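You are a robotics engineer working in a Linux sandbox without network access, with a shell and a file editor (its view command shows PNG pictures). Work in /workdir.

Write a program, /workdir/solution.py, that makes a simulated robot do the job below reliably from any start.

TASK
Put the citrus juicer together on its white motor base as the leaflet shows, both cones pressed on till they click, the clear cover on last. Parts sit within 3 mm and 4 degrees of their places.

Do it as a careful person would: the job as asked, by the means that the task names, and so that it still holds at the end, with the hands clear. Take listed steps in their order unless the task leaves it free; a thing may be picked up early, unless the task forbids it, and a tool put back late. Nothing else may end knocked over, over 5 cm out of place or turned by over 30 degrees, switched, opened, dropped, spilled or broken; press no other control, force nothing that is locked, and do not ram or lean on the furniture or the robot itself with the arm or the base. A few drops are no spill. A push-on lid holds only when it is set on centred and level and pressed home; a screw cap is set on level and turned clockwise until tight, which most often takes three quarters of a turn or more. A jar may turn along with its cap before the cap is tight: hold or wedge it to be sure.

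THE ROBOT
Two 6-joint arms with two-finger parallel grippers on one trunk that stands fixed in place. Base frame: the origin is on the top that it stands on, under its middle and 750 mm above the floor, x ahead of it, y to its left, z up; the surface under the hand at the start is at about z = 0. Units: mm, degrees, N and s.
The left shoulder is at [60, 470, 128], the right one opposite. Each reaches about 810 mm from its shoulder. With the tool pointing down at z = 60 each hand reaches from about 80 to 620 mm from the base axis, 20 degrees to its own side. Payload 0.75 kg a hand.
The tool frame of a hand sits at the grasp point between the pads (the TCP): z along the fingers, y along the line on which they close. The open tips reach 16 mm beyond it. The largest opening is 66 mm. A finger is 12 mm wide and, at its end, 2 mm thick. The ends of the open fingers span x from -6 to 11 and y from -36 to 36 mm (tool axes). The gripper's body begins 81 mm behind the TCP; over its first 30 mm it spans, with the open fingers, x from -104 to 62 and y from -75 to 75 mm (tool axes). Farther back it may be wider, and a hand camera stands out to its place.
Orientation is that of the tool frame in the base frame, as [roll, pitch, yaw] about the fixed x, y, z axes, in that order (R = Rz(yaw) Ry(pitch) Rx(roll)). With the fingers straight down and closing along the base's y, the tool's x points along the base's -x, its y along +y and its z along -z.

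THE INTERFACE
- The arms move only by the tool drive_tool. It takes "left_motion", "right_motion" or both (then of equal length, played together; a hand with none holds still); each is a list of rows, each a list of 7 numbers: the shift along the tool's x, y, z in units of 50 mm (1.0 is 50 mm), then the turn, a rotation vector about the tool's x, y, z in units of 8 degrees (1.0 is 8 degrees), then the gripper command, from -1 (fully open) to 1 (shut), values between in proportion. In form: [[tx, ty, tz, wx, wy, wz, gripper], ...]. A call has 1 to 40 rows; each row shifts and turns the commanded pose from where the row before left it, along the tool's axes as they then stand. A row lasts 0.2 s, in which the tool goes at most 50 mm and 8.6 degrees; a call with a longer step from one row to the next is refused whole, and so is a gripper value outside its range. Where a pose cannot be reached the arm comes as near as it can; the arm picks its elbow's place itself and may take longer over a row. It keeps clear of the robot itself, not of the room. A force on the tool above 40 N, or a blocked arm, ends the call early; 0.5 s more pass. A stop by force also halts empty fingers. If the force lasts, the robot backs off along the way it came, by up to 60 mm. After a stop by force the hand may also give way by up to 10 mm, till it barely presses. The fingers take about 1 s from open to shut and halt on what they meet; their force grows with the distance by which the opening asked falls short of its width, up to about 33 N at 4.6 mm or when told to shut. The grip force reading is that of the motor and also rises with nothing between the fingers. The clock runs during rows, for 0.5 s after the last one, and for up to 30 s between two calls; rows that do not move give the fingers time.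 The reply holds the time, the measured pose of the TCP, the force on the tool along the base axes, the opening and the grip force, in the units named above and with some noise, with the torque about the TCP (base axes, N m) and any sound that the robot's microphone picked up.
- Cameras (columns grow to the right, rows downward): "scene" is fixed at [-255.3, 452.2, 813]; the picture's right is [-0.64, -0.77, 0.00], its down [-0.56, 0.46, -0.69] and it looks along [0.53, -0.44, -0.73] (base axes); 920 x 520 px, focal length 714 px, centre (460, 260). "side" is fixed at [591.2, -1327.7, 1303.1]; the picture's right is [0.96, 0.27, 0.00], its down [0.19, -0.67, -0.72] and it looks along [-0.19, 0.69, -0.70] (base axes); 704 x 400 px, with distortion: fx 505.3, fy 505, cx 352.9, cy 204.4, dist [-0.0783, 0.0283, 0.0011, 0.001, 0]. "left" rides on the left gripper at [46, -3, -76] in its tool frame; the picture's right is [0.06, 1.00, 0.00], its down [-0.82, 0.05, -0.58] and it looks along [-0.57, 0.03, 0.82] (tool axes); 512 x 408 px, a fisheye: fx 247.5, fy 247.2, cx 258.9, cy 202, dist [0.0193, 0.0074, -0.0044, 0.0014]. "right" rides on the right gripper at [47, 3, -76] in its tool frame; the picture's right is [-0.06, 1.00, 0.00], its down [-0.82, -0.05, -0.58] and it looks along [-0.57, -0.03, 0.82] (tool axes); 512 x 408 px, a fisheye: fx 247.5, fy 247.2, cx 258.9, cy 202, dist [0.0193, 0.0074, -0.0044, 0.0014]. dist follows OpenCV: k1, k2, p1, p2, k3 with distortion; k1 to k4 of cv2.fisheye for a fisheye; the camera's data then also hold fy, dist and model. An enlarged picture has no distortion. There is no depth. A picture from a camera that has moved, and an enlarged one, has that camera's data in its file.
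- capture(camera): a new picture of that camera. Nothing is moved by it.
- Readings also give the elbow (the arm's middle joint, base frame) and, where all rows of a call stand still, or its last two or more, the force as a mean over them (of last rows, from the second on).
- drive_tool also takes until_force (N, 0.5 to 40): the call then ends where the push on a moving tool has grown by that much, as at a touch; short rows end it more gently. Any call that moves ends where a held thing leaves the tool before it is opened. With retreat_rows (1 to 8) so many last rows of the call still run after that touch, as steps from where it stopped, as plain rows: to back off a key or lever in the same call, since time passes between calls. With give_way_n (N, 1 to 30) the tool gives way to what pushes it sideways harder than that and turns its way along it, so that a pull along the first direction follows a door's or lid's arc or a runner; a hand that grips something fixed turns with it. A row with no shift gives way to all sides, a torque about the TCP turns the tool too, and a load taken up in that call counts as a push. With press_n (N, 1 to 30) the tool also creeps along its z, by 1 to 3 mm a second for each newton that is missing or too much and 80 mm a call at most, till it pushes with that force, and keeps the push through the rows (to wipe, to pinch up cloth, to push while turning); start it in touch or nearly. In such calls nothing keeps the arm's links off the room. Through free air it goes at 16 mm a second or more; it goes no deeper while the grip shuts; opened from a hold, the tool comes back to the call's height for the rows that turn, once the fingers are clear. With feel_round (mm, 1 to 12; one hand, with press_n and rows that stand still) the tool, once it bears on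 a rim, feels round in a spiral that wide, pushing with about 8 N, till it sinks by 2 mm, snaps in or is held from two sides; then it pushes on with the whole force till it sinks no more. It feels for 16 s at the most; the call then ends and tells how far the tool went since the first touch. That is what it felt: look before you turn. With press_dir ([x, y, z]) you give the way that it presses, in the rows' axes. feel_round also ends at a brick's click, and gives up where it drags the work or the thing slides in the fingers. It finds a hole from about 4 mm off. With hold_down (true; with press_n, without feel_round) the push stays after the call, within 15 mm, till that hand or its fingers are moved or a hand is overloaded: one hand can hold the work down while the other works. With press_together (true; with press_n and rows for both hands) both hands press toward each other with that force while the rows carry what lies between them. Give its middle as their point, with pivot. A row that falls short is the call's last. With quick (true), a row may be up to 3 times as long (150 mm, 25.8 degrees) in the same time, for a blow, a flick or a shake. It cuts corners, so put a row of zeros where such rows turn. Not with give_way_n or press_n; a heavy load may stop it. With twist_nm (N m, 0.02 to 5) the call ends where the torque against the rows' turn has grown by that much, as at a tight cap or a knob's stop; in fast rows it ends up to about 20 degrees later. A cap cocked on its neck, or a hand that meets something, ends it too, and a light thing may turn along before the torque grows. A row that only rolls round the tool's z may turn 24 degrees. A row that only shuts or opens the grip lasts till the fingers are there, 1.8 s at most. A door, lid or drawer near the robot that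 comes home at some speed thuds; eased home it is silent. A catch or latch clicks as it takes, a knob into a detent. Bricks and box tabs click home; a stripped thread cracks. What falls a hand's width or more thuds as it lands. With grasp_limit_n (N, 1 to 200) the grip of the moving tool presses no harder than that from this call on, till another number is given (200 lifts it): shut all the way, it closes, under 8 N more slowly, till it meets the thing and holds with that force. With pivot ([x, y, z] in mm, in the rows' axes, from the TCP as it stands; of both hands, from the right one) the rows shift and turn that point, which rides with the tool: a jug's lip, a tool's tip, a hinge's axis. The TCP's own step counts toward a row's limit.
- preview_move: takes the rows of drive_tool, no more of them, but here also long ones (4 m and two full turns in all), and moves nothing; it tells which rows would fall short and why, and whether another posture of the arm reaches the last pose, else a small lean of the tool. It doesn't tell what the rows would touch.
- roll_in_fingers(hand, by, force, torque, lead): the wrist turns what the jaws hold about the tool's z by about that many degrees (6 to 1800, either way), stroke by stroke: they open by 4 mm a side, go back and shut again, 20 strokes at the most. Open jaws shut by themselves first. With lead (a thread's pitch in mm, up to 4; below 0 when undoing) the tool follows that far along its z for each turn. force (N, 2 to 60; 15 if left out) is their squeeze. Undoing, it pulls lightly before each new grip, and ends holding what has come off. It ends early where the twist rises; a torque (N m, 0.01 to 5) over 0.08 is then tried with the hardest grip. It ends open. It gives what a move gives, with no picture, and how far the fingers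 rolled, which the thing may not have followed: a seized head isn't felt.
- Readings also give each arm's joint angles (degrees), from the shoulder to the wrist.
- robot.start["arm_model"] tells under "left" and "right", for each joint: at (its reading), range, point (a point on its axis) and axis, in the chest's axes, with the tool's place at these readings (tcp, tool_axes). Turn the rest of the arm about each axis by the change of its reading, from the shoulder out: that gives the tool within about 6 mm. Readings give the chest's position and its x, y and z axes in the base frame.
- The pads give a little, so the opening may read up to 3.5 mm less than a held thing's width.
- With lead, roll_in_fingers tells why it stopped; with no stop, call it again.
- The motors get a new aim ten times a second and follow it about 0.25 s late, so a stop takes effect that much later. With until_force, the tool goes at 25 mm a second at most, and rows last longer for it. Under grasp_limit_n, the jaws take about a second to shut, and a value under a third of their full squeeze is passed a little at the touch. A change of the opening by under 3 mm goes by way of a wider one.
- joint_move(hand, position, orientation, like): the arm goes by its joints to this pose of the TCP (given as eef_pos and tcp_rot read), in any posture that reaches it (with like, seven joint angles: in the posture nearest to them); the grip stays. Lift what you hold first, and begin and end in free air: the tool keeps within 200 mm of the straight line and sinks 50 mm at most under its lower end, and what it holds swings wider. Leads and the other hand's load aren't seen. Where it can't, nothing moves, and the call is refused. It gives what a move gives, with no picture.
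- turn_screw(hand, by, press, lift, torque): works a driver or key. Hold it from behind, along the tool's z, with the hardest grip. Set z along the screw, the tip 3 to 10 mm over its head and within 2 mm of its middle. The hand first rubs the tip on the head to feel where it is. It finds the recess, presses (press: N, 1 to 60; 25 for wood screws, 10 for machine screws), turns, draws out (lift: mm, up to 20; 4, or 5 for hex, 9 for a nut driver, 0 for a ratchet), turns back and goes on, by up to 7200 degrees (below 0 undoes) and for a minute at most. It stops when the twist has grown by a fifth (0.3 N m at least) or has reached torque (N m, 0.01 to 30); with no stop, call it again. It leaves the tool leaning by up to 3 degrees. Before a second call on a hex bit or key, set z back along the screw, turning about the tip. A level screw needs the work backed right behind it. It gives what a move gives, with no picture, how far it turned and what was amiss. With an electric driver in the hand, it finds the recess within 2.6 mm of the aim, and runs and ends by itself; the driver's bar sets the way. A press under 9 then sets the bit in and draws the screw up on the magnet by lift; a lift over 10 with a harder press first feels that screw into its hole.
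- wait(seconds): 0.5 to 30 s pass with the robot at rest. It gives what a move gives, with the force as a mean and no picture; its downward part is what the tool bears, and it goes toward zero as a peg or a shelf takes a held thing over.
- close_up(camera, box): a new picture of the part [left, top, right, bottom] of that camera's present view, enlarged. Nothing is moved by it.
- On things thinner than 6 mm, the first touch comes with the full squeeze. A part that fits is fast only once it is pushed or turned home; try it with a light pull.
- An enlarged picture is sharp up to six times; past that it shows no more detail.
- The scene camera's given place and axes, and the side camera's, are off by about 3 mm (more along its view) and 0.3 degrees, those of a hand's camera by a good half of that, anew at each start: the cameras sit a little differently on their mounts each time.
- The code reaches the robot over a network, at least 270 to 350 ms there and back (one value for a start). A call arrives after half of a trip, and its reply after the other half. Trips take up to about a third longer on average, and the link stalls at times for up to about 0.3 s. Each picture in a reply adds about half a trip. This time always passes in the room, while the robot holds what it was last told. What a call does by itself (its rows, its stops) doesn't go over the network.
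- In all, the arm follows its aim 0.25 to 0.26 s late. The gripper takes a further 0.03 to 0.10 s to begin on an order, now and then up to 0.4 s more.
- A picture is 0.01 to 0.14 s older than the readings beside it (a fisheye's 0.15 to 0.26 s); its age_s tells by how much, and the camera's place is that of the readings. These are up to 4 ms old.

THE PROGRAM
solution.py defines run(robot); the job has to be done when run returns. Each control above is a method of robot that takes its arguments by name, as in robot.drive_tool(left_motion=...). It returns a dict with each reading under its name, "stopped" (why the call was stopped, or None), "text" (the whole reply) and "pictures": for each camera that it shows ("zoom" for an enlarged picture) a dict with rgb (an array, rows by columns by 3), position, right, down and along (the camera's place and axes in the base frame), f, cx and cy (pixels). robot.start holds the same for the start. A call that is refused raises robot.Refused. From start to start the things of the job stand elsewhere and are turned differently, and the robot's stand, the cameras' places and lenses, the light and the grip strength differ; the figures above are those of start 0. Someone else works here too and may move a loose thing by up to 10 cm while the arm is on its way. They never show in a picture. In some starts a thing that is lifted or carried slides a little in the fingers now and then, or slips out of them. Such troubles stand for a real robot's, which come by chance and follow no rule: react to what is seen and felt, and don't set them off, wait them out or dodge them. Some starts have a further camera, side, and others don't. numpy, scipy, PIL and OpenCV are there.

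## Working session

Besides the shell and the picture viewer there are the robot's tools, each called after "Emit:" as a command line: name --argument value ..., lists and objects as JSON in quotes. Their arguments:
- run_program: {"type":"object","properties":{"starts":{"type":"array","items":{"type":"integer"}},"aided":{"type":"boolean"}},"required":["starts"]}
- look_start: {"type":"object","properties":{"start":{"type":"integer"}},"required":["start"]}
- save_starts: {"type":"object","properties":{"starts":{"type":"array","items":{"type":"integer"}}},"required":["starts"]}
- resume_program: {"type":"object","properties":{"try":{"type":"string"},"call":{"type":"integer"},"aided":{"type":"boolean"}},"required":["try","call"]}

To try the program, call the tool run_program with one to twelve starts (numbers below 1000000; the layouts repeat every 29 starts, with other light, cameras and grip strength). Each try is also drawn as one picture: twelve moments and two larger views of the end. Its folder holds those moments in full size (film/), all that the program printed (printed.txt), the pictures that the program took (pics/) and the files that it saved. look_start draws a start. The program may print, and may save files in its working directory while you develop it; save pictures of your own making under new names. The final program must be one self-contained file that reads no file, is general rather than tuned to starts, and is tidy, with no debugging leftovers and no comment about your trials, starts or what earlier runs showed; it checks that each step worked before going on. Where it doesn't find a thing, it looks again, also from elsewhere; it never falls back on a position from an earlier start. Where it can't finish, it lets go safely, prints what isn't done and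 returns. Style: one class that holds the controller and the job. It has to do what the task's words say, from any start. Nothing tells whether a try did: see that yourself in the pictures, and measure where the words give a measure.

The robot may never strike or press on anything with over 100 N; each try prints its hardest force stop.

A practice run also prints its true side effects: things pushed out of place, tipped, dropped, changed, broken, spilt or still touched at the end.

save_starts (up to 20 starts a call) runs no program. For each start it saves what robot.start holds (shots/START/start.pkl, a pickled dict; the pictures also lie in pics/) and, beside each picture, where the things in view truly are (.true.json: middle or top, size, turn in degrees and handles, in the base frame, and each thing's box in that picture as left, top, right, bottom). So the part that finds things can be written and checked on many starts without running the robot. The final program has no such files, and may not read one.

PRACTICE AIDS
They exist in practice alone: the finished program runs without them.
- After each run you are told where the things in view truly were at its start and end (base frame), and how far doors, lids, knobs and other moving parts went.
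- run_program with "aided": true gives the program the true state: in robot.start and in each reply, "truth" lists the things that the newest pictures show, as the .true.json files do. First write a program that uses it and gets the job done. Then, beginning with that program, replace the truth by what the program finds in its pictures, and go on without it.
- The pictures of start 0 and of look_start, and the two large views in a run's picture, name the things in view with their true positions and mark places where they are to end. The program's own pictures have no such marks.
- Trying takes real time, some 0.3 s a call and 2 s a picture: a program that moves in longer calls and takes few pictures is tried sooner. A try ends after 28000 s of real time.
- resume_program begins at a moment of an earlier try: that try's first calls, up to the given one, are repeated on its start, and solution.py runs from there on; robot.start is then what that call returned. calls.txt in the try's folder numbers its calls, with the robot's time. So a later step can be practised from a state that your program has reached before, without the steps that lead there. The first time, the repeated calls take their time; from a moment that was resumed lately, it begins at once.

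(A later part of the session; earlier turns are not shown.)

```bash
cd /workdir && cat src/p0_head.py src/p6_job.py src/p9_tail.py
```

```text
"""Puts the citrus juicer together on its motor base.

Each part is measured by fitting its outline to the pictures of the hand cameras. The same fits feed a Kalman
filter that learns how far the hands truly are from their readings. Lengths are in mm, angles in radians.
"""
import itertools
from types import SimpleNamespace as Bag

import cv2
import numpy as np
from numpy.linalg import norm
from scipy.spatial.transform import Rotation

DEG = np.pi / 180
UP = np.array([0., 0., 1.])

# Colour cues: weights on log red, green and blue that rise where an edge is crossed in the given direction.
PALE, GREEN, YELLOW, ORANGE = (-1, 0, 1), (-.7, 1, -.3), (0, 1, -1), (1, 0, -1)
LIGHT, DARK, UNGREEN = (.6, .6, .6), (-.6, -.6, -.6), (.7, -1, .3)
INWARD, OUTWARD, UPWARD = (-1, 0), (1, 0), (0, 1)

# Tints: how a colour differs from the table's in log red over green, log blue over green and log green.
TINTS = Bag(white=(-.19, .3, .35), grey=(-.1, .25, -.4), clear=(-.09, .22, 0), green=(-.42, -.43, .05),
            yellow=(-.07, -.66, .15), orange=(.25, -.48, -.17))
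CLIPPED = np.log(258)

# The parts are bodies of revolution. profile: (radius, height) from the bottom, round the outside, to the top;
# cues: what changes on entering the silhouette; rings: further edges as (radius, height, direction, cue);
# spot: a point that has the tint; seat: height of the part's bottom in the finished juicer; gates: heights at which
# it has to be centred on the way there; hold: (radius, height) of the fingertips on it; width: the opening then;
# gape: the opening with which the fingers come.


def shaped(**features):
    return Bag(**{**dict(skip=(), rings=(), clear=False, clicks=False, lies=(), sure=.37), **features})


SHAPES = {
    'base': shaped(
        profile=[(0, 0), (68, 0), (68, 43), (65.9, 58), (62.9, 58), (62.9, 52), (12.9, 52), (12.9, 38), (0, 38)],
        cues=[PALE], skip=[1], tint=TINTS.white, spot=(35, 0, 52), radius=68, height=58, seat=0,
        rings=[(62.9, 58, OUTWARD, LIGHT), (65.9, 58, INWARD, LIGHT), (12.9, 52.2, OUTWARD, LIGHT),
               (68.1, 8.8, UPWARD, UNGREEN)]),
    'spindle': shaped(
        profile=[(0, 0), (11.3, 0), (11.3, 12.6), (5, 12.6), (5, 84), (3.8, 84), (3.8, 95.1), (2.3, 97), (0, 97)],
        cues=[PALE, DARK], tint=TINTS.grey, spot=(0, 0, 16), sure=.57, lies=[95],
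        radius=12, height=97, seat=38, gates=[52], hold=(0, 62), width=9, gape=36),
    'jug': shaped(
        profile=[(0, 0), (61.4, 0), (64.9, 59.6), (0, 59.6)], cues=[PALE], clear=True,
        rings=[(9.55, 47.5, INWARD, LIGHT), (6.1, 47.5, OUTWARD, LIGHT), (61.95, 59.6, OUTWARD, LIGHT)],
        body=[(0, 0), (61.4, 0), (65, 30), (65, 60), (62, 60), (58.5, 3), (9.5, 3), (9.5, 47.5), (0, 47.5)],
        tint=TINTS.clear, spot=(30, 0, 3),
        radius=65, height=60, seat=52, gates=[135, 122, 58], hold=(0, 28), width=18.5, gape=44),
    'strainer': shaped(
        profile=[(6.4, 0), (60, 0), (60, 12), (67.5, 12.2), (67.5, 16), (60.3, 16), (60.3, 22), (57.4, 22),
                 (57.4, 4.2), (6.4, 4.2)], cues=[PALE], skip=[0, 1, 9], tint=TINTS.white, spot=(12, 0, 4),
        rings=[(57.4, 22, OUTWARD, LIGHT), (60.3, 22, INWARD, LIGHT), (6.4, 4.3, OUTWARD, LIGHT)],
        radius=68, height=22, seat=99.7, gates=[135, 122, 112], hold=(62.5, 8.5), width=10, gape=26),
    'sweep': shaped(
        profile=[(5.6, 0), (11, 0), (11, 15), (5.6, 15)], cues=[GREEN], skip=[0, 3], blades=(11, 51, 1.5, 9.5),
        rings=[(5.6, 15, OUTWARD, LIGHT)], tint=TINTS.green, spot=(8.5, 0, 15),
        radius=51, height=15, seat=104, gates=[135, 122], hold=(36, 4.2), width=2, gape=20),
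    'small cone': shaped(
        profile=[(0, 0), (23, 0), (23, 2.6), (20, 2.6), (20, 12.5), (16.8, 21), (12.4, 27.4), (8, 31.2), (3, 34),
                 (0, 34)], cues=[YELLOW], tint=TINTS.yellow, spot=(0, 0, 20), clicks=True, lies=[115],
        radius=23, height=34, seat=122, gates=[135], hold=(0, 6.5), width=38.5, gape=60),
    'large cone': shaped(
        profile=[(0, 0), (29, 0), (29, 11), (25.3, 24.6), (21.7, 31.7), (15.9, 39.1), (7, 46), (3, 48), (0, 48)],
        cues=[ORANGE], tint=TINTS.orange, spot=(0, 0, 28), clicks=True, lies=[120],
        radius=29, height=48, seat=124.7, gates=[138, 134], hold=(0, 4.5), width=55, gape=66),
    'cover': shaped(
        profile=[(0, 0), (65, 0), (64.5, 23.4), (57.5, 45.6), (49, 52.5), (30, 60.5), (11, 64), (0, 64)],
        cues=[PALE], clear=True, knob=[(0, 64), (11, 64.2), (12, 78), (10.5, 80), (0, 80)],
        tint=TINTS.green, spot=(0, 0, 76), sure=.48,
        radius=65, height=80, seat=115.7, gates=[122], hold=(0, 67), width=22, gape=46),
}
ORDER = list(SHAPES)
HOVER = 18
LEAFLET = np.array([(-210, 0, 0), (210, 0, 0), (210, 153, 265), (-210, 153, 265)], float)

# The hand, in tool axes; a finger's y counts from half the opening.
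FINGERTIP = np.array([3.8, 0, 16])
FINGER_EDGE = np.array([(-14.3, 3.66, -20), (-1.14, 0, 16), (8.78, 0, 16), (8.78, 1.53, 16), (11.83, 9.11, 0)])
FINGER_HULL = np.array([(-1.2, 0, 16), (8.8, 0, 16), (8.8, 1.6, 16), (-1.2, 1.6, 16), (-26, 7, -52), (20, 7, -45),
                        (22, 36, -45), (-26, 36, -52)])

# The six joints of an arm: their places in the readings, half the band in which friction holds them still,
# their stiffness in N mm a radian, and the spread of their steady and of their posture-bound reading errors.
JOINTS = [0, 1, 3, 4, 5, 6]
PLAY = np.array([.15, .95, .36, .2, .26, .17]) * DEG
STIFFNESS = np.array([43, 265, 227, 10.4, 37, 10.4]) * 1000
STEADY_ERROR = np.array([1.2, .7, .7, 2.5, 1.2, 3]) * DEG
POSTURE_ERROR = np.array([.04, .05, .06, .15, .12, .3]) * DEG


def turn(vector):
    return cv2.Rodrigues(np.asarray(vector, float))[0]


def unturn(rotation):
    return Rotation.from_matrix(rotation).as_rotvec()


def frame(position=(0, 0, 0), rotation=np.eye(3)):
    pose = np.eye(4)
    pose[:3, :3], pose[:3, 3] = rotation, position
    return pose


def frames(positions, turns):
    poses = np.tile(np.eye(4), (len(positions), 1, 1))
    poses[:, :3, 3], poses[:, :3, :3] = positions, Rotation.from_rotvec(turns).as_matrix()
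    return poses


def yawed(angle):
    return frame(rotation=turn(angle * UP))


def invert(pose):
    return frame(-pose[:3, :3].T @ pose[:3, 3], pose[:3, :3].T)


def apply(pose, points):
    return np.asarray(points, float) @ pose[:3, :3].T + pose[:3, 3]


def moved(pose, step):
    """The pose shifted by step[:3] and turned about its own origin by step[3:], both in base axes."""
    return frame(pose[:3, 3] + step[:3], turn(step[3:]) @ pose[:3, :3])


def between(start, end):
    return np.r_[end[:3, 3] - start[:3, 3], unturn(end[:3, :3] @ start[:3, :3].T)]


def raised(pose, height):
    return frame(height * UP) @ pose


def unit(vectors):
    return vectors / (norm(vectors, axis=-1, keepdims=True) + 1e-12)


def dot(a, b):
    return np.sum(a * b, axis=-1)


def spread(across, height, tilt, spin):
    """The variances of a pose, from its spreads in mm and degrees."""
    return np.diag(np.array([across, across, height, tilt * DEG, tilt * DEG, spin * DEG]) ** 2)


def hand_pose(tip, heading, lean):
    """The tool pose with the fingertips at tip, the fingers pointing down and leaning towards the heading."""
    rotation = turn(heading * UP) @ turn((0, np.pi - lean, 0))
    return frame(tip - rotation @ FINGERTIP, rotation)


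class Juicer:
    """The controller of both arms and the job that they do."""

    Trouble = RuntimeError

    def __init__(self, robot):
        self.robot = robot
        self.arms = [self.describe_arm(name, 18 * i) for i, name in enumerate(('left', 'right'))]
        self.parts = {name: Bag(name=name, shape=shape, pose=None, origin=None, seated=name == 'base',
                                slot=slice(36 + 6 * i, 42 + 6 * i)) for i, (name, shape) in enumerate(SHAPES.items())}
        mount_error = np.r_[2, 2, 3, [.15 * DEG] * 3]
        self.doubt = np.diag(np.r_[np.tile(np.r_[STEADY_ERROR, POSTURE_ERROR, mount_error], 2), np.ones(48)] ** 2)
        self.leaflet = None
        self.surveys = 0
        self.troubles = (RuntimeError, ValueError, robot.Refused)
        self.heard = ''
        self.solids = {}
        self.fields = {}


    # ---------------------------------------------------------------- handling

    def inspect(self, arm, part, least=.5):
        return self.measure(self.photograph(arm, self.surroundings(part, 12)), part, least)

    def look_round(self, arm):
        """Checks with one picture that the parts still stand where they stood."""
        known = [part for part in self.parts.values() if part.pose is not None]
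        self.review(self.photograph(arm))
        for part in known:
            if part.pose is None:
                raise self.Trouble(f'the {part.name} is no longer where it stood')

    def holding(self, arm):
        return arm.held is not None and .45 * arm.held.shape.width < arm.opening < arm.held.shape.width + 10

    def gauge_grasp(self, arm):
        """Measures how the held part lies in the fingers; it may have slid."""
        part = arm.held
        if not self.holding(arm):
            raise self.Trouble(f'the {part.name} is not between the fingers')
        view = self.photograph(arm, self.surroundings(part, 12))
        tool = self.tool(arm, view.q)
        expected = tool @ arm.grasp
        lever = np.eye(6)
        lever[:3, 3:] = np.cross(np.eye(3), expected[:3, 3] - apply(tool, FINGERTIP)).T
        result = self.fit_part(view, part, expected, lever @ spread(1.5, 1.5, 3, 3) @ lever.T)
        for doubt in (spread(4, 6, 10, 8), spread(3, 4, 22, 15)):
            if result.share < (.8 if doubt[2, 2] > 20 else .5):
                slid = self.fit_part(view, part, expected, lever @ doubt @ lever.T)
                result = slid if slid.share > result.share + .1 else result
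        if result.share > .45 and result.count >= 20:
            arm.grasp = invert(tool) @ result.pose
            return True
        return False

    def off_seat(self, part):
        """How far a part is beside the juicer's axis, how far above its seat, and how much it leans."""
        pose = self.whereabouts(part)
        miss = pose[:3, 3] - self.parts['base'].pose[:3, 3]
        return norm(miss[:2]), miss[2] - part.shape.seat, np.arccos(min(pose[2, 2], 1))

    def near_seat(self, part):
        beside, above, lean = self.off_seat(part)
        return beside < 4.5 and abs(above) < 3.5 and lean < 6 * DEG

    def pick(self, part):
        """Grips a part and lifts it, unless it only has to be set right on its seat."""
        shape, plan = part.shape, self.plan(part)
        arm, clear = plan.arm, self.top_of(part) - apply(part.pose @ plan.grasp, FINGERTIP)[2]

        def goal(lift=0.):
            return raised(part.pose @ plan.grasp, lift)

        for other in self.arms:
            if other is not arm:
                self.park(other)
        self.set_opening(arm, 66)
        lifts = [lift for lift in (140, 110, 80) if self.freedom(arm, self.joints_for(arm, goal(lift))) > 0]
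        self.go_to(arm, goal(max(lifts + [clear + 25])), still=2)
        self.look_round(arm)
        self.glide(arm, goal(clear + 25), still=2)
        if not self.inspect(arm, part).accepted:
            part.pose = None
            raise self.Trouble(f'the {part.name} is no longer where it stood')
        self.set_opening(arm, shape.gape)
        play = min((shape.gape - shape.width - 3) / 7, 2.5)
        self.glide(arm, goal(clear + 3))
        self.settle(arm, goal(clear + 3), across=play, height=4)
        if self.lower(arm, goal(), stride=10, across=play) > 2.5:
            raise self.Trouble(f'the fingers meet something on the way to the {part.name}')
        self.look_round(arm)
        self.settle(arm, goal(), across=.9)
        self.set_opening(arm, 0)
        lift = not self.near_seat(part)
        part.origin = part.pose if lift else part.origin
        arm.held, arm.grasp, part.pose = part, invert(self.tool(arm)) @ part.pose, None
        if lift and self.holding(arm):
            self.glide(arm, raised(self.tool(arm), 30), speed=40, still=2)
        if not self.gauge_grasp(arm):
            raise self.Trouble(f'the {part.name} is not seen in the fingers')

    def pass_gate(self, arm, goal, gate):
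        """Centres the held part over an edge and sinks it past; where it catches, tries again a little to the side."""
        part = arm.held
        if self.whereabouts(part)[2, 3] > gate + 13:
            self.glide(arm, goal(gate + 7), speed=40)
        for radius, angle in [(0, 0)] + [(1.2 + .15 * i, 137 * i * DEG) for i in range(9)]:
            aside, point = frame((radius * np.cos(angle), radius * np.sin(angle), 0)), arm.grasp[:3, 3]
            self.settle(arm, aside @ goal(gate + 3), point, across=.6, height=2)
            left = self.lower(arm, aside @ goal(max(gate - 4, part.shape.seat)), point, stride=3.6, across=.8)
            if left < 2.2 or self.clicked():
                return
            self.gauge_grasp(arm)
            self.look_round(arm)
        raise self.Trouble(f'the {part.name} catches on the way down')

    def place(self, arm):
        """Brings the held part down on its seat, presses it on if it is a cone, and lets go."""
        part, shape = arm.held, arm.held.shape
        hover, yaw = self.stack_top() + HOVER, np.arctan2(*self.whereabouts(part)[1::-1, 0])

        def goal(height):
            return self.seat_of(part, height) @ yawed(yaw) @ invert(arm.grasp)

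        if self.near_seat(part):
            self.settle(arm, goal(shape.seat + 1.5), arm.grasp[:3, 3], across=.5)
        else:
            cost, yaw = self.placing(arm, part, arm.grasp, self.seat_of(part), hover - shape.seat)
            if cost > 200:
                self.put_down(arm)
                raise self.Trouble(f'the {part.name} cannot be put on as it is held')
            self.go_to(arm, goal(hover), still=2)
            if not self.gauge_grasp(arm):
                raise self.Trouble(f'the {part.name} is not seen in the fingers')
            self.look_round(arm)
            for gate in shape.gates:
                self.pass_gate(arm, goal, gate)
        for _ in range(3):
            self.lower(arm, goal(shape.seat), arm.grasp[:3, 3], stride=4, across=.7)
            self.gauge_grasp(arm)
            self.look_round(arm)
            if self.off_seat(part)[1] < 2 or self.clicked():
                break
        else:
            if not shape.clicks:
                raise self.Trouble(f'the {part.name} does not go down on its seat')
        for force in (8, 14, 20) if shape.clicks else ():
            if not self.clicked() and self.near_seat(part):
                self.press(arm, force)
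                self.gauge_grasp(arm)
        self.release(arm, shape.seat)

    def put_down(self, arm):
        """Sets the held part down where it was taken."""
        part, spot = arm.held, arm.held.origin
        cost, yaw = self.placing(arm, part, arm.grasp, frame(spot[:3, 3] * (1, 1, 0)), 40)
        if cost < 200 and spot[2, 2] > .9:
            spot = frame(spot[:3, 3] * (1, 1, 0)) @ yawed(yaw)
        self.go_to(arm, raised(spot, 40) @ invert(arm.grasp))
        self.lower(arm, spot @ invert(arm.grasp), arm.grasp[:3, 3], stride=8, across=3)
        self.release(arm, spot[2, 3])

    def release(self, arm, height):
        """Opens the fingers on a part that rests at this height, and lifts them clear of it."""
        part, pose = arm.held, self.whereabouts(arm.held)
        self.set_opening(arm, part.shape.width + 12)
        arm.held = None
        upright = turn(np.cross(pose[:3, 2], UP) * (pose[2, 2] > .8))
        self.expect(part, frame((*pose[:2, 3], height), upright @ pose[:3, :3]), spread(1.5, 1, 1, 5))
        for other in self.parts.values():
            if other.seated and other.name != 'base':
                self.doubt[other.slot, other.slot] += spread(.5, 0, .4 if other.name == 'spindle' else 0, 2)
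        self.withdraw(arm)
        self.set_opening(arm, 66)

    def withdraw(self, arm):
        """Draws a hand, and what it holds, straight up till it is above the parts round it."""
        tip = apply(self.tool(arm), FINGERTIP)
        lowest = self.surroundings(arm.held, 0)[:, 2].min() if arm.held else tip[2]
        tops = [self.top_of(part) for part in self.parts.values()
                if part.pose is not None and norm((part.pose[:3, 3] - tip)[:2]) < 110]
        rise = max(tops + [50]) + HOVER - lowest
        if rise > 2:
            self.glide(arm, raised(self.tool(arm), rise), 50 if arm.held else 100, still=1)

    def park(self, arm):
        if norm(self.miss(arm, self.home(arm), FINGERTIP)[:3]) > 30:
            self.go_to(arm, self.home(arm))

    # ---------------------------------------------------------------- the job

    def look_from_side(self, arm, part):
        """Measures a seated part against the base, in a slanting picture that shows both."""
        base = self.parts['base']
        middle = base.pose[:3, 3] + UP * self.top_of(part) / 2
        heading = np.arctan2(*(middle - arm.shoulder)[1::-1])
        self.go_to(arm, hand_pose(middle, heading, 35 * DEG) @ frame((0, 0, -175)), still=2)
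        level = turn(np.cross(part.pose[:3, 2], UP)) @ part.pose[:3, :3]
        self.expect(part, frame((*part.pose[:2, 3], part.shape.seat), level), spread(1, .2, .15, 5))
        self.review(self.photograph(arm, np.r_[self.surroundings(base, 6), self.surroundings(part, 6)]))

    def confirm(self, arm, part, tolerance):
        """Checks by eye that the part sits level, centred and low enough, and by ear that a cone has clicked."""
        self.review(self.photograph(arm))
        seen = part.pose is not None and self.inspect(arm, part, least=.45).accepted
        if part.shape.clicks and self.clicked():
            return
        if not seen:
            part.pose = None
            raise self.Trouble(f'the {part.name} is not seen in its place')
        if part.shape.clicks:
            raise self.Trouble(f'the {part.name} has not clicked')
        beside, above, lean = self.off_seat(part)
        if beside > 4 or above > 2.5 or lean > 3.5 * DEG:
            raise self.Trouble(f'the {part.name} sits askew')
        if part.name in ('strainer', 'cover'):
            self.look_from_side(arm, part)
            if part.pose is None or self.off_seat(part)[0] > tolerance:
                raise self.Trouble(f'the {part.name} sits off centre')

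    def recover(self):
        """Draws the hands back from whatever they were at."""
        for arm in self.arms:
            if arm.held and not self.holding(arm):
                arm.held = None
                self.set_opening(arm, 30)
            elif arm.held and self.clicked():
                self.release(arm, arm.held.shape.seat)
            self.withdraw(arm)

    def install(self, part):
        self.heard = ''
        for attempt in range(8):
            try:
                if attempt:
                    self.recover()
                if not (part.shape.clicks and self.clicked()):
                    self.survey(part)
                    if not any(arm.held for arm in self.arms):
                        self.pick(part)
                    arm = next(arm for arm in self.arms if arm.held)
                    self.place(arm)
                    self.confirm(arm, part, tolerance=min(1.7 + .3 * attempt, 2.7))
                if part.pose is None:
                    self.expect(part, self.seat_of(part), spread(1, .5, .5, 5))
                part.seated = True
                return
            except self.troubles as trouble:
                reason = str(trouble)
                self.note('TROUBLE', trouble)
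        raise self.Trouble(reason)

    def run(self):
        try:
            for arm in self.arms:
                self.anchor(arm)
            for name in ORDER[1:]:
                self.install(self.parts[name])
        except self.troubles as trouble:
            left = ', '.join(name for name, part in self.parts.items() if not part.seated)
            print(f'Not in place: {left}; {trouble}.')
        try:
            self.recover()
            for arm in self.arms:
                if arm.held:
                    self.put_down(arm)
                self.park(arm)
        except self.troubles as trouble:
            print(f'The hands are not parked: {trouble}.')

    def note(self, *words):
        pass

def run(robot):
    Juicer(robot).run()
```

```bash
cd /workdir && cat src/p1_kin.py src/p2_motion.py
```

```text
    # ---------------------------------------------------------------- kinematics

    def describe_arm(self, name, slot):
        start = self.robot.start
        model = start['arm_model'][name]
        shoulder, elbow, wrist = np.array(model['point'])[[1, 3, 5]]
        arm = Bag(name=name, slot=slot, side=np.sign(model['axis'][0][2]), shoulder=shoulder + start['chest position'],
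                  upper=norm(elbow - shoulder), fore=norm(wrist - elbow), hand=norm(model['tcp'] - wrist),
                  bend=model['at'][3] * DEG - np.arccos(unit(elbow - shoulder) @ unit(wrist - elbow)),
                  limits=np.array(model['range'])[JOINTS].T * DEG, steady=np.zeros(6), posture=np.zeros(6),
                  bias=np.zeros(6), way=np.zeros(6), command=None, grip=-1., held=None, grasp=None,
                  calibrated=False, table=np.log([202., 162, 116]))
        self.read(arm, start)
        arm.lens, arm.last_look = self.view(start['pictures'][name]), arm.q
        arm.mount = arm.given_mount = invert(self.forward(arm, arm.q)[0]) @ arm.lens.pose
        return arm

    @staticmethod
    def forward(arm, q):
        """The tool pose at these joint angles, with each joint's axis and a point on it."""
        waist = turn((0, 0, arm.side * q[0]))
        elbow = arm.shoulder + arm.upper * (waist @ turn((0, q[1] + arm.bend, 0)))[:, 2]
        fore = waist @ turn((0, q[1] + q[2], 0))
        wrist = elbow + arm.fore * fore[:, 2]
        rolled = fore @ turn((0, 0, arm.side * q[3]))
        tool = rolled @ turn((0, q[4], 0)) @ turn((0, 0, arm.side * q[5]))
        axes = [arm.side * UP, waist[:, 1], waist[:, 1], arm.side * fore[:, 2], rolled[:, 1], arm.side * tool[:, 2]]
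        points = [arm.shoulder, arm.shoulder, elbow, wrist, wrist, wrist]
        return frame(wrist + arm.hand * tool[:, 2], tool), np.array(axes), np.array(points)

    @staticmethod
    def backward(arm, pose):
        """The joint angles for a tool pose; out of reach the arm is stretched towards it."""
        x, y, z = pose[:3, 3] - arm.hand * pose[:3, 2] - arm.shoulder
        cosine = (x * x + y * y + z * z - arm.upper ** 2 - arm.fore ** 2) / (2 * arm.upper * arm.fore)
        fold = np.arccos(np.clip(cosine, -1, 1))
        tilt = np.arctan2(np.hypot(x, y), z) - np.arctan2(arm.fore * np.sin(fold), arm.upper + arm.fore * np.cos(fold))
        waist = np.arctan2(y, x)
        rest = (turn((0, 0, waist)) @ turn((0, tilt + fold, 0))).T @ pose[:3, :3]
        return np.array([arm.side * waist, tilt - arm.bend, fold + arm.bend,
                         arm.side * np.arctan2(rest[1, 2], rest[0, 2]), np.arccos(np.clip(rest[2, 2], -1, 1)),
                         arm.side * np.arctan2(rest[2, 1], -rest[2, 0])])

    def jacobian(self, arm, q, point):
        _, axes, points = self.forward(arm, q)
        return np.vstack([np.cross(axes, point - points).T, axes.T])

    def tool(self, arm, q=None):
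        """Where the tool truly is at these readings, or at the present ones."""
        return self.forward(arm, (arm.q if q is None else q) + arm.steady + arm.posture)[0]

    def joints_for(self, arm, pose):
        return self.backward(arm, pose) - arm.steady - arm.posture

    @staticmethod
    def freedom(arm, q):
        """How far these joint angles are from a limit, a stretched elbow or a straight wrist."""
        return min(np.min(q - arm.limits[0]) - 3 * DEG, np.min(arm.limits[1] - q) - 3 * DEG,
                   q[2] - arm.bend - 22 * DEG, 150 * DEG - q[2], q[4] - 14 * DEG, 110 * DEG - abs(q[3]))

    def read(self, arm, reply):
        """Takes over the readings; the pose refines the coarser joint angles."""
        q = np.array(reply[arm.name + '_joint angles'])[JOINTS] * DEG
        rotation = Rotation.from_euler('xyz', reply[arm.name + '_tcp_rot'], degrees=True).as_matrix()
        pose = frame(reply[arm.name + '_eef_pos'], rotation)
        weights = 1 / np.repeat([.1, .05 * DEG], 3)
        system = np.vstack([self.jacobian(arm, q, pose[:3, 3]) * weights[:, None], np.eye(6) / (.04 * DEG)])
        miss = between(self.forward(arm, q)[0], pose) * weights
        arm.q = q + np.linalg.lstsq(system, np.r_[miss, np.zeros(6)], rcond=None)[0]
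        arm.opening = reply[arm.name + '_opening']

    # ---------------------------------------------------------------- motion

    def call(self, control, **arguments):
        reply = getattr(self.robot, control)(**arguments)
        for arm in self.arms:
            self.read(arm, reply)
        self.heard += reply['text']
        return reply

    def rest_command(self, arm, q):
        """The command that holds the joints at q, in the middle of their friction bands."""
        tool, axes, points = self.forward(arm, q)
        lever = np.cross(axes[1], (points[2] + points[3] + 1.3 * tool[:3, 3]) / 3.3 - points[1])[2]
        return q + arm.bias + np.array([0, lever / 370, -.36, 0, -.05, 0]) * DEG

    def anchor(self, arm):
        """Makes the robot's commanded pose known again, without moving the arm."""
        arm.command = self.rest_command(arm, arm.q)
        arm.way = np.zeros(6)
        pose = self.forward(arm, arm.command)[0]
        try:
            self.call('joint_move', hand=arm.name, position=pose[:3, 3].tolist(),
                      orientation=Rotation.from_matrix(pose[:3, :3]).as_euler('xyz', degrees=True).tolist(),
                      like=np.insert(arm.q / DEG, 2, 0).tolist())
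        except self.robot.Refused:
            arm.command = arm.q

    def drive(self, arm, commands, still=0):
        """Sends joint commands as rows of tool steps; a stop raises Trouble."""
        rows, pose = [], self.forward(arm, arm.command)[0]
        for command in commands:
            span = between(pose, self.forward(arm, command)[0])
            count = int(max(norm(span[:3]) / 42, norm(span[3:]) / (7 * DEG))) + 1
            for q in np.linspace(arm.command, command, count + 1)[1:]:
                before, pose = pose, self.forward(arm, q)[0]
                step = invert(before) @ pose
                rows.append([*(step[:3, 3] / 50).tolist(), *(unturn(step[:3, :3]) / (8 * DEG)).tolist(), arm.grip])
            arm.command = command
        rows += [[0.] * 6 + [arm.grip]] * still
        for first in range(0, len(rows), 40):
            stopped = self.call('drive_tool', **{arm.name + '_motion': rows[first:first + 40]})['stopped']
            if stopped:
                self.anchor(arm)
                raise self.Trouble(f'the {arm.name} arm was stopped ({stopped})')

    def follow(self, arm, path, still=0):
        """Leads the joints through these angles, each pushed to the edge of its friction band, and learns the rest."""
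        commands, last = [], arm.q
        for q in path:
            moving = np.abs(q - last) > 1e-6
            arm.way = np.where(moving, np.sign(q - last), arm.way * np.maximum(1 - .25 * DEG / PLAY, 0) ** (
                np.abs(arm.way) == 1))
            commands.append(self.rest_command(arm, q) + arm.way * PLAY)
            last = q
        self.drive(arm, commands, still)
        arm.bias = np.clip(arm.bias + .6 * (last - arm.q), -.6 * DEG, .6 * DEG)

    @staticmethod
    def eased(count):
        share = np.linspace(0, 1, int(count) + 1)[1:]
        return share * share * (3 - 2 * share)

    def glide(self, arm, goal, speed=100, still=0):
        """Moves the tool in a straight line."""
        start = self.tool(arm)
        span = between(start, goal)
        count = 2 + 6 * max(norm(span[:3]) / speed, norm(span[3:]) / (25 * DEG))
        path = [self.joints_for(arm, moved(start, span * share)) for share in self.eased(count)]
        if min(self.freedom(arm, q) for q in path[len(path) // 2:]) < -10 * DEG:
            raise self.Trouble(f'the {arm.name} arm cannot reach that far')
        self.follow(arm, path, still)

    def swing(self, arm, stations, speed=170, still=0):
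        """Moves the joints evenly from station to station."""
        path, start = [], arm.q
        for end in stations:
            span = between(self.tool(arm, start), self.tool(arm, end))
            count = 2 + 6 * max(norm(span[:3]) / speed, max(norm(span[3:]), np.abs(end - start).max()) / (35 * DEG))
            path += [start + (end - start) * share for share in self.eased(count)]
            start = end
        self.follow(arm, path, still)

    def miss(self, arm, goal, point):
        """What is left to do to bring a point of the tool to where the goal pose has it."""
        return between(self.tool(arm) @ frame(point), goal @ frame(point))

    def nudge(self, arm, goal, point, height_weight=.6):
        """One small correction. Joints start with a jerk, so those that would add little are left at rest."""
        weights = np.array([1, 1, height_weight, .8 / DEG, .8 / DEG, .25 / DEG])
        miss = self.miss(arm, goal, point) * weights
        system = self.jacobian(arm, arm.q + arm.steady, apply(self.tool(arm), point)) * weights[:, None]
        start_cost = np.array([.45, .3, .3, .12, .15, .1]) ** 2
        reverse_cost = np.array([.3, 1.5, .4, .1, .1, .1]) ** 2
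        options = []
        for free in itertools.product((0, 1), repeat=6):
            step = np.linalg.lstsq(system * free, miss, rcond=1e-6)[0] * free
            cost = norm(system @ step - miss) ** 2 + start_cost @ free + reverse_cost @ (step * arm.way < 0)
            options.append((cost, step))
        step = min(options, key=lambda option: option[0])[1]
        count = 1 + int(norm(self.miss(arm, goal, point)[:3]) / 3)
        self.follow(arm, [arm.q + step * (i + 1) / count for i in range(count)], still=1)

    def settle(self, arm, goal, point=FINGERTIP, across=.6, height=1.2):
        """Corrects until a point of the tool is this near to its goal."""
        for _ in range(8):
            miss = self.miss(arm, goal, point)
            if norm(miss[:2]) < across and abs(miss[2]) < height and norm(miss[3:5]) < .8 * DEG:
                break
            self.nudge(arm, goal, point)

    def lower(self, arm, goal, point=FINGERTIP, stride=5., across=1.):
        """Goes down to the goal in corrected strides. Returns the height that is left where something is in the way."""
        bias, stalls = arm.bias, 0
        left = -self.miss(arm, goal, point)[2]
        for _ in range(int(3 * left / stride) + 8):
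            if left < .5 or stalls == 3 or arm.held and self.clicked():
                break
            off = norm(self.miss(arm, goal, point)[:2]) > across
            asked = min(left, stride / 3 if off else stride)
            self.nudge(arm, raised(goal, left - asked), point, height_weight=1.)
            before, left = left, -self.miss(arm, goal, point)[2]
            stalls = stalls + 1 if before - left < .3 * asked else 0
            bias = arm.bias if stalls == 0 else bias
        arm.bias = bias
        return left

    def clicked(self):
        return 'snap' in self.heard or 'click' in self.heard

    def press(self, arm, force):
        """Pushes straight down with the fingertips, by the stiffness of the joints, and eases off again."""
        torques = -force * self.jacobian(arm, arm.q + arm.steady, apply(self.tool(arm), FINGERTIP))[2]
        strain = torques / STIFFNESS
        loaded = self.rest_command(arm, arm.q) + strain + np.clip(strain, -PLAY, PLAY)
        self.drive(arm, np.linspace(arm.command, loaded, 6)[1:], still=2)
        self.drive(arm, np.linspace(arm.command, self.rest_command(arm, arm.q), 3)[1:])
        arm.way = np.zeros(6)

    def set_opening(self, arm, opening):
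        grip = float(np.clip(1 - opening / 33, -1, 1))
        if grip != arm.grip or abs(arm.opening - opening) > 3:
            arm.grip = grip
            self.drive(arm, [], still=3)
```

```bash
cd /workdir && cat src/p3_vision.py
```

```text
    # ---------------------------------------------------------------- pictures

    @staticmethod
    def view(picture):
        axes = Rotation.from_matrix(np.array([picture['right'], picture['down'], picture['along']]).T).as_matrix()
        image = cv2.GaussianBlur(picture['rgb'].astype(np.float32), (0, 0), .8)
        dark = ((image.max(axis=2) < 40) & (np.ptp(image, axis=2) < 14)).astype(np.uint8)
        blind = cv2.dilate(cv2.morphologyEx(dark, cv2.MORPH_OPEN, np.ones((7, 7))), np.ones((7, 7)))
        return Bag(pose=frame(picture['position'], axes), image=image, blind=blind, masks={},
                   logs=np.log(cv2.GaussianBlur(image, (0, 0), 1.2) + 10),
                   focal=np.array([picture['f'], picture.get('fy', picture['f'])]),
                   centre=np.array([picture['cx'], picture['cy']]),
                   fisheye=np.r_[picture['dist'][::-1], 1] if picture.get('model') == 'fisheye' else None)

    @staticmethod
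    def project(view, points):
        local = apply(invert(view.pose), points)
        radius = norm(local[..., :2], axis=-1) + 1e-9
        if view.fisheye is None:
            scale = 1 / np.maximum(local[..., 2], 1e-3)
        else:
            angle = np.arctan2(radius, local[..., 2])
            scale = angle * np.polyval(view.fisheye, np.minimum(angle, 1.5) ** 2) / radius
        return local[..., :2] * scale[..., None] * view.focal + view.centre

    @staticmethod
    def rays(view, pixels):
        flat = (pixels - view.centre) / view.focal
        radius = norm(flat, axis=-1, keepdims=True) + 1e-9
        angle = np.arctan(radius)
        for _ in range(0 if view.fisheye is None else 6):
            angle = radius / np.polyval(view.fisheye, np.minimum(angle, 1.5) ** 2)
        return np.concatenate([np.sin(angle) * flat / radius, np.cos(angle)], axis=-1) @ view.pose[:3, :3].T

    @staticmethod
    def sample(image, pixels, outside=0):
        spots = np.clip(pixels - .5, -9, 9999).astype(np.float32).reshape(len(pixels), -1, 2)
        values = cv2.remap(image, spots, None, cv2.INTER_LINEAR, borderValue=(outside,) * 3)
        return values.reshape(pixels.shape[:-1] + image.shape[2:])

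    def photograph(self, arm, points=None):
        """A picture of the hand's camera, enlarged round the given points, with the camera's true pose."""
        arm.lens.pose = self.tool(arm) @ arm.mount
        size = np.array(arm.lens.blind.shape[::-1])
        low, high = np.zeros(2), size
        if points is not None:
            pixels = np.clip(self.project(arm.lens, points), 0, size)
            low, high = pixels.min(axis=0), pixels.max(axis=0)
        if max(high - low) > 280:
            view = self.view(self.robot.capture(camera=arm.name)['pictures'][arm.name])
        else:
            half = max(*(high - low) / 2, 45)
            middle = np.clip((low + high) / 2, half, size - half)
            box = np.r_[middle - half, middle + half].tolist()
            view = self.view(self.robot.close_up(camera=arm.name, box=box)['pictures']['zoom'])
        view.arm, view.q = arm, self.backward(arm, view.pose @ invert(arm.given_mount))
        self.correct(view)
        for side in (-1, 1):
            self.blank(view, apply(self.tool(arm, view.q), (FINGER_HULL + (0, arm.opening / 2, 0)) * (1, side, 1)))
        self.find_table_colour(view)
        return view

    def find_table_colour(self, view):
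        """Notes the logarithm of the table's colour as the camera sees it; a clipped channel follows the one below."""
        pixels = self.project(view, np.mgrid[0:640:20, -560:560:20, 0:1].reshape(3, -1).T)[None]
        table = self.sample(view.logs, pixels)[self.sample(view.blind, pixels, outside=1) == 0]
        if view.fisheye is not None and len(table) > 100:
            warmth = np.argsort(table @ ORANGE)
            view.arm.table = colour = np.median(table[warmth[len(table) // 2:len(table) * 5 // 6]], axis=0)
            for channel, more in ((1, .33), (0, .22)):
                if colour[channel] > CLIPPED:
                    colour[channel] = max(colour[channel], colour[channel + 1] + more)
        view.table = view.arm.table

    @staticmethod
    def tinted(view, tint):
        """Ones where a picture has this tint, or may have it under a clipped channel."""
        if tint not in view.masks:
            logs = np.log(view.image + 10)
            misses = logs - view.table - (tint[0], 0, tint[1]) - tint[2]
            red, green, blue = np.moveaxis(np.where(logs > CLIPPED, np.maximum(misses, misses[..., 2:]), misses), 2, 0)
            misses = np.dstack([red - green, blue - green, green]) / (.18, .65 * abs(tint[1]), .65)
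            view.masks[tint] = (norm(misses, axis=2) < 1).astype(np.float32)
        return view.masks[tint]

    def blank(self, view, corners):
        """Leaves out the part of a picture that a body with these corners covers."""
        points = np.concatenate([np.linspace(a, b, 8) for a, b in itertools.combinations(corners, 2)])
        hull = cv2.convexHull(np.clip(self.project(view, points), -3000, 3000).astype(np.int32))
        cv2.fillConvexPoly(view.blind, hull, 1)
        cv2.polylines(view.blind, [hull], True, 1, 5)

    def correct(self, view):
        """Brings a picture's camera pose up to date; the error that is bound to a posture fades as the arm moves on."""
        arm, slot = view.arm, slice(view.arm.slot + 6, view.arm.slot + 12)
        kept = np.exp(-norm(view.q - arm.last_look) / (60 * DEG))
        arm.posture, arm.last_look = arm.posture * kept, view.q
        self.doubt[slot, :] *= kept
        self.doubt[:, slot] *= kept
        self.doubt[slot, slot] += np.diag(POSTURE_ERROR ** 2) * (1 - kept ** 2)
        view.pose = self.tool(arm, view.q) @ arm.mount

    # ---------------------------------------------------------------- outlines

    def blocks(self, profile, points, directions):
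        """Which rays from these points run into a body of revolution."""
        key = tuple(profile)
        if key not in self.solids:
            solid = np.zeros((480, 300), np.uint8)
            cv2.fillPoly(solid, [np.round((np.array(profile) + (0, 10)) * 64).astype(np.int32)], 1, shift=4)
            self.solids[key] = cv2.erode(solid, np.ones((3, 3)), borderType=cv2.BORDER_REPLICATE)
        radius, top = np.max(profile, axis=0)
        offset = points - UP * top / 2
        nearest = -dot(offset, directions)
        half = np.sqrt(np.maximum(nearest ** 2 - dot(offset, offset) + radius ** 2 + top ** 2 / 4, 0))
        near = np.flatnonzero((half > 0) & (nearest + half > .6))
        lengths = np.linspace(np.maximum(nearest - half, .6)[near], (nearest + half)[near], 140, axis=1)
        probes = points[near, None] + directions[near, None] * lengths[..., None]
        columns = np.minimum(np.hypot(probes[..., 0], probes[..., 1]) * 4 + .5, 299).astype(int)
        rows = np.clip((probes[..., 2] + 10) * 4 + .5, 0, 479).astype(int)
        blocked = np.zeros(len(points), bool)
        blocked[near] = self.solids[key][rows, columns].any(axis=1)
        return blocked

    @staticmethod
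    def revolve(radial, angles):
        radial = np.broadcast_to(radial, (len(angles), 2))
        return np.c_[radial[:, 0] * np.cos(angles), radial[:, 0] * np.sin(angles), radial[:, 1]]

    @staticmethod
    def edge(points, tangents, towards, cues, eye):
        """Rows of point, tangent, normal across the line of sight on the side of towards, and two cues."""
        normals = unit(np.cross(tangents, points - eye))
        normals *= np.sign(dot(normals, towards))[:, None]
        return np.c_[points, np.broadcast_to(tangents, points.shape), normals,
                     np.tile(np.r_[cues[0], cues[-1]], (len(points), 1))]

    def circle(self, radius, height, gap):
        angles = np.linspace(0, 2 * np.pi, max(24, int(2 * np.pi * radius / gap)), endpoint=False)
        return angles, self.revolve((radius, height), angles), self.revolve((1, 0), angles + np.pi / 2)

    def line(self, start, end, towards, cues, eye, gap):
        count = max(1, int(norm(end - start) / gap))
        points = start + (end - start) * (np.arange(count)[:, None] + .5) / count
        return self.edge(points, unit(end - start), towards, cues, eye)

    def silhouette(self, profile, skip, cues, eye, gap):
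        corners = np.array(profile, float)
        sides = np.roll(corners, -1, axis=0) - corners
        normals = unit(sides[:, ::-1] * (1, -1))
        edges = []
        for i, (radius, height) in enumerate(corners):
            before, after = normals[i - 1], normals[i]
            if radius > 0 and i not in skip and before[0] * after[1] > before[1] * after[0]:
                angles, points, tangents = self.circle(radius, height, gap)
                rim = dot(self.revolve(before, angles), eye - points) * dot(self.revolve(after, angles), eye - points)
                edges.append(self.edge(points, tangents, -self.revolve(before + after, angles), cues, eye)[rim < 0])
            cosine = after @ (radius, height - eye[2]) / (after[0] * norm(eye[:2]) + 1e-9)
            if radius > 0 and after[0] > .05 and abs(cosine) < 1:
                for angle in np.arctan2(eye[1], eye[0]) + np.array([[-1], [1]]) * np.arccos(cosine):
                    start, end, outward = (self.revolve(v, angle)[0] for v in (corners[i], corners[i] + sides[i], after))
                    edges.append(self.line(start, end, -outward, cues, eye, gap))
        edges = np.concatenate(edges)
        beside, sight = edges[:, :3] - .4 * edges[:, 6:9], unit(edges[:, :3] - eye)
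        return edges[~self.blocks(profile, beside, sight) & ~self.blocks(profile, beside, -sight)]

    def bar_silhouette(self, pose, low, high, cues, eye, gap):
        """The silhouette of a box with these corners in the given frame."""
        middle, half = (np.array(high) + low) / 2, (np.array(high) - low) / 2
        seen_from, edges = apply(invert(pose), eye) - middle, []
        for along, a, b in ((0, 1, 2), (1, 2, 0), (2, 0, 1)):
            for sign_a, sign_b in itertools.product((-1, 1), repeat=2):
                if (sign_a * seen_from[a] > half[a]) != (sign_b * seen_from[b] > half[b]):
                    outward = np.eye(3)[a] * sign_a + np.eye(3)[b] * sign_b
                    start, end = apply(pose, [middle + half * (outward + s * np.eye(3)[along]) for s in (-1, 1)])
                    edges.append(self.line(start, end, -pose[:3, :3] @ outward, cues, eye, gap))
        return np.concatenate(edges)

    def outline(self, shape, eye, gap):
        """The edges that a part shows from this eye, in the part's frame."""
        edges = [self.silhouette(shape.profile, shape.skip, shape.cues, eye, gap)]
        if hasattr(shape, 'knob'):
            edges.append(self.silhouette(shape.knob, (), [GREEN], eye, gap / 2))
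        if hasattr(shape, 'blades'):
            root, end, half, top = shape.blades
            for angle in (0, 120 * DEG, 240 * DEG):
                blade = self.bar_silhouette(yawed(angle), (root, -half, 0), (end, half, top), shape.cues, eye, gap)
                sight = unit(blade[:, :3] - eye)
                free = ~self.blocks(shape.profile, blade[:, :3], sight) & ~self.blocks(shape.profile, blade[:, :3], -sight)
                edges.append(blade[free & (norm(blade[:, :2], axis=1) > root + 1)])
        for radius, height, direction, cue in shape.rings:
            angles, points, tangents = self.circle(radius, height, gap)
            towards = self.revolve(direction, angles)
            ring = self.edge(points, tangents, towards, [cue], eye)
            shown = dot(ring[:, 6:9], towards) > .15
            if not shape.clear:
                shown &= ~self.blocks(shape.profile, points, unit(eye - points))
            edges.append(ring[shown])
        return np.concatenate(edges)

    def part_edges(self, view, part, pose, gap_pixels=5):
        """The part's edges that no other part hides."""
        eye = view.pose[:3, 3]
        gap = max(norm(eye - pose[:3, 3]) / view.focal[0] * gap_pixels, .8)
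        edges = self.outline(part.shape, apply(invert(pose), eye), gap)
        points = apply(pose, edges[:, :3] + .3 * edges[:, 6:9])
        shown = np.ones(len(edges), bool)
        for other in self.parts.values():
            if other is not part and self.whereabouts(other) is not None and not other.shape.clear:
                into = invert(self.whereabouts(other))
                local = apply(into, points)
                shown &= ~self.blocks(other.shape.profile, local, unit(apply(into, eye) - local))
        return edges[shown]

    def whereabouts(self, part):
        for arm in self.arms:
            if arm.held is part:
                return self.tool(arm) @ arm.grasp
        return part.pose

    # ---------------------------------------------------------------- fitting

    def find_edges(self, view, pose, edges, reach):
        """Seeks each edge along its normal. Gives the pixels, which were found, which are in view, and pixels a mm."""
        points = apply(pose, edges[:, :3])
        pixels = self.project(view, points)
        along = unit(self.project(view, apply(pose, edges[:, :3] + .05 * edges[:, 3:6])) - pixels)
        across = along[:, ::-1] * (-1, 1)
        scale = dot(self.project(view, apply(pose, edges[:, :3] + .05 * edges[:, 6:9])) - pixels, across) / .05
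        across *= np.sign(scale)[:, None]
        steps, each = np.arange(-reach - 2, reach + 2.1, .5), np.arange(len(edges))
        probes = pixels[:, None] + steps[:, None] * across[:, None]
        colours = sum(self.sample(view.image, probes + shift * along[:, None]) for shift in (-1.5, 0, 1.5)) / 3
        blind = self.sample(view.blind, probes, outside=1) > 0
        blind |= np.any((probes < 3) | (probes > np.array(view.blind.shape[::-1]) - 3), axis=-1)
        cues = np.einsum('nsc,nkc->nks', np.log(colours + 10), edges[:, 9:].reshape(-1, 2, 3))
        rise = np.gradient(cues, .5, axis=2).max(axis=1) * ~blind
        peaks = (rise >= np.roll(rise, 1, 1)) & (rise >= np.roll(rise, -1, 1)) & (np.abs(steps) <= reach)
        merit = peaks * np.sqrt(np.maximum(rise, 0)) * np.exp(-.5 * (steps / (.8 * reach)) ** 2)
        best = merit.argmax(axis=1)
        in_view = ~blind[:, len(steps) // 2] & (apply(invert(view.pose), points)[:, 2] > 5)
        found = in_view & (merit[each, best] > 0) & (rise[each, best] > .012)
        best = np.clip(best, 4, len(steps) - 5)
        slope = np.gradient(dot(colours, (colours[each, best + 4] - colours[each, best - 4])[:, None]), axis=1)
        best += slope[each[:, None], best[:, None] + np.arange(-2, 3)].argmax(axis=1) - 2
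        before, at, after = (slope[each, best + i] for i in (-1, 0, 1))
        offsets = steps[best] + .5 * np.clip(.5 * (before - after) / np.minimum(before - 2 * at + after, -1e-6), -1, 1)
        return pixels + offsets[:, None] * across, found, in_view, np.abs(scale) + 1e-6

    def fit(self, view, edges_at, expected, doubt, start=None, reaches=(10, 6, 4, 3)):
        """The pose at which a model's edges lie best on the picture's, given an expected pose and its variances."""
        pose = expected if start is None else start
        prior = np.linalg.inv(doubt)
        result = Bag(pose=pose, share=0, count=0, seen=0, shown=0)
        for reach in reaches:
            edges = edges_at(pose)
            if len(edges) < 8:
                return result
            pixels, found, in_view, scale = self.find_edges(view, pose, edges, reach)
            sight, tolerance = self.rays(view, pixels), max(reach / 3, .7)
            for _ in range(6):
                levers, tangents, normals = (edges[:, i:i + 3] @ pose[:3, :3].T for i in (0, 3, 6))
                planes = unit(np.cross(sight, tangents))
                planes *= (np.sign(dot(planes, normals)) * scale)[:, None]
                errors = dot(planes, levers + pose[:3, 3] - view.pose[:3, 3])
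                slopes = np.c_[planes, np.cross(levers, planes)]
                weights = found / (1 + (errors / tolerance) ** 2) ** 2 / (8 * tolerance ** 2)
                information = slopes.T @ (slopes * weights[:, None])
                pull = slopes.T @ (weights * errors) + prior @ between(expected, pose)
                pose = moved(pose, -np.linalg.solve(information + prior, pull))
        good = found & (np.abs(errors) < 1.3)
        return Bag(pose=pose, information=information, evidence=(information + prior) @ between(expected, pose),
                   share=good.sum() / max(in_view.sum(), 1), count=good.sum(), seen=in_view.mean(),
                   shown=in_view.sum(), edges=edges, good=good, in_view=in_view)

    def contrast(self, view, edges, poses, blur, tint=None):
        """For many poses of the same edges, how well the picture changes across them, and to the tint if one is given."""
        turned = poses[:, :3, :3].transpose(0, 2, 1)
        inside, outside = (self.project(view, (edges[:, :3] + side * edges[:, 6:9]) @ turned + poses[:, None, :3, 3])
                           for side in (blur * (.6 if tint else 1), -blur))
        change = np.swapaxes(self.sample(view.logs, inside) - self.sample(view.logs, outside), 0, 1)
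        change = np.clip(4 * np.maximum(change @ edges[:, 9:12, None], change @ edges[:, 12:, None])[..., 0].T, -1, 1)
        if tint:
            mask = self.tinted(view, tint)
            change = np.minimum(change, self.sample(mask, inside) - self.sample(mask, outside) / 2)
        seen = self.sample(view.blind, inside, outside=1) + self.sample(view.blind, outside, outside=1) == 0
        return np.sum(change * seen, axis=1) / np.maximum(seen.sum(axis=1), .7 * len(edges))

    def fit_part(self, view, part, expected, doubt):
        """Fits a part, from the expected pose and from the best of many others within the doubt."""
        def edges_at(pose):
            return self.part_edges(view, part, pose)

        results = [self.fit(view, edges_at, expected, doubt)]
        pixel = norm(expected[:3, 3] - view.pose[:3, 3]) / view.focal[0]
        width = np.sqrt(np.diag(doubt)[:3].max()) + part.shape.radius * np.sqrt(doubt[3, 3])
        edges = self.part_edges(view, part, expected, gap_pixels=10)
        if (results[0].share < .8 or width > 8 * pixel) and len(edges) >= 8:
            steps = np.random.default_rng(0).normal(size=(1500, 6)) @ np.linalg.cholesky(doubt).T * 1.3
            poses = frames(expected[:3, 3] + steps[:, :3], steps[:, 3:]) @ frame(rotation=expected[:3, :3])
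            merit = self.contrast(view, edges, poses, np.clip(width / 4, 2 * pixel, 3 + pixel))
            for i in np.argsort(-merit)[:2]:
                results.append(self.fit(view, edges_at, expected, doubt, poses[i], (16, 10, 6, 4, 3)))
        return max(results, key=lambda result: result.share * min(1, result.count / 40))

    # ---------------------------------------------------------------- calibration

    def expect(self, part, pose, doubt):
        """Replaces what was known of a part's pose."""
        part.pose = pose
        self.doubt[part.slot, :] = self.doubt[:, part.slot] = 0
        self.doubt[part.slot, part.slot] = doubt

    def sensitivity(self, view, origin, part=None):
        """How the apparent pose of a part, or else of the fingers, follows each of the filter's unknowns."""
        arm, axes = view.arm, view.pose[:3, :3]
        slopes = np.zeros((6, len(self.doubt)))
        slopes[:3, arm.slot + 12:arm.slot + 15] = slopes[3:, arm.slot + 15:arm.slot + 18] = -axes
        slopes[:3, arm.slot + 15:arm.slot + 18] = -np.cross(axes.T, origin - view.pose[:3, 3]).T
        if part:
            slopes[:, arm.slot:arm.slot + 12] = np.tile(-self.jacobian(arm, view.q + arm.steady, origin), 2)
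            slopes[:, part.slot] = np.eye(6)
        return slopes

    def learn(self, view, slopes, result, noise):
        """The filter's update with one fit."""
        gain = self.doubt @ slopes.T @ np.linalg.inv(
            np.eye(6) + result.information @ (slopes @ self.doubt @ slopes.T + noise))
        step = gain @ result.evidence
        self.doubt -= gain @ result.information @ slopes @ self.doubt
        self.doubt = (self.doubt + self.doubt.T) / 2
        for arm in self.arms:
            steady, posture, mount = step[arm.slot:arm.slot + 18].reshape(3, 6)
            arm.steady, arm.posture = arm.steady + steady, arm.posture + posture
            arm.mount = arm.mount @ frame(mount[:3], turn(mount[3:]))
        for part in self.parts.values():
            if part.pose is not None:
                part.pose = moved(part.pose, step[part.slot])
        self.correct(view)

    def calibrate_mount(self, arm):
        """Finds where the camera sits on the hand from the outline of the open fingers."""
        corners = [(FINGER_EDGE + (0, arm.opening / 2, 0)) * (1, side, 1) for side in (-1, 1)]
        view = self.photograph(arm, apply(self.tool(arm), np.concatenate(corners)))
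        view.blind[:] = 0
        tool, eye = self.tool(arm, view.q), arm.mount[:3, 3]
        edges = np.concatenate([self.line(a, b, finger.mean(axis=0) - (a + b) / 2, [DARK], eye, .6)
                                for finger in corners for a, b in zip(finger, finger[1:])])
        slopes, noise = self.sensitivity(view, tool[:3, 3]), spread(.1, .25, .03, .03)
        result = self.fit(view, lambda pose: edges, tool, slopes @ self.doubt @ slopes.T + noise,
                          reaches=(24, 16, 10, 6, 4, 3))
        arm.calibrated = result.share > .6
        if arm.calibrated:
            self.learn(view, slopes, result, noise)

    def measure(self, view, part, least=.55):
        """Refines a standing part's pose, and with it the calibration, if the picture shows it where it is expected."""
        self.correct(view)
        slopes, noise = self.sensitivity(view, part.pose[:3, 3], part), spread(.2, .3, .35, .5)
        doubt = slopes @ self.doubt @ slopes.T + noise
        result = self.fit_part(view, part, part.pose, 4 * doubt)
        shift = between(part.pose, result.pose)
        result.surprise = np.sqrt(shift @ np.linalg.solve(doubt, shift))
        result.accepted = result.share > least and result.count >= 15 and result.surprise < 7
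        if result.accepted:
            self.learn(view, slopes, result, noise)
            if part.name == 'jug' and view.fisheye is not None:
                self.find_handle(view, part)
        return result

    def surroundings(self, part, margin):
        """Points round a part, to aim a picture at."""
        shape, angles = part.shape, np.arange(12) * 30 * DEG
        rings = [self.revolve((shape.radius + margin, height), angles) for height in (-margin, shape.height + margin)]
        return apply(self.whereabouts(part), np.concatenate(rings))


    def top_of(self, part):
        return self.surroundings(part, 0)[:, 2].max()
```

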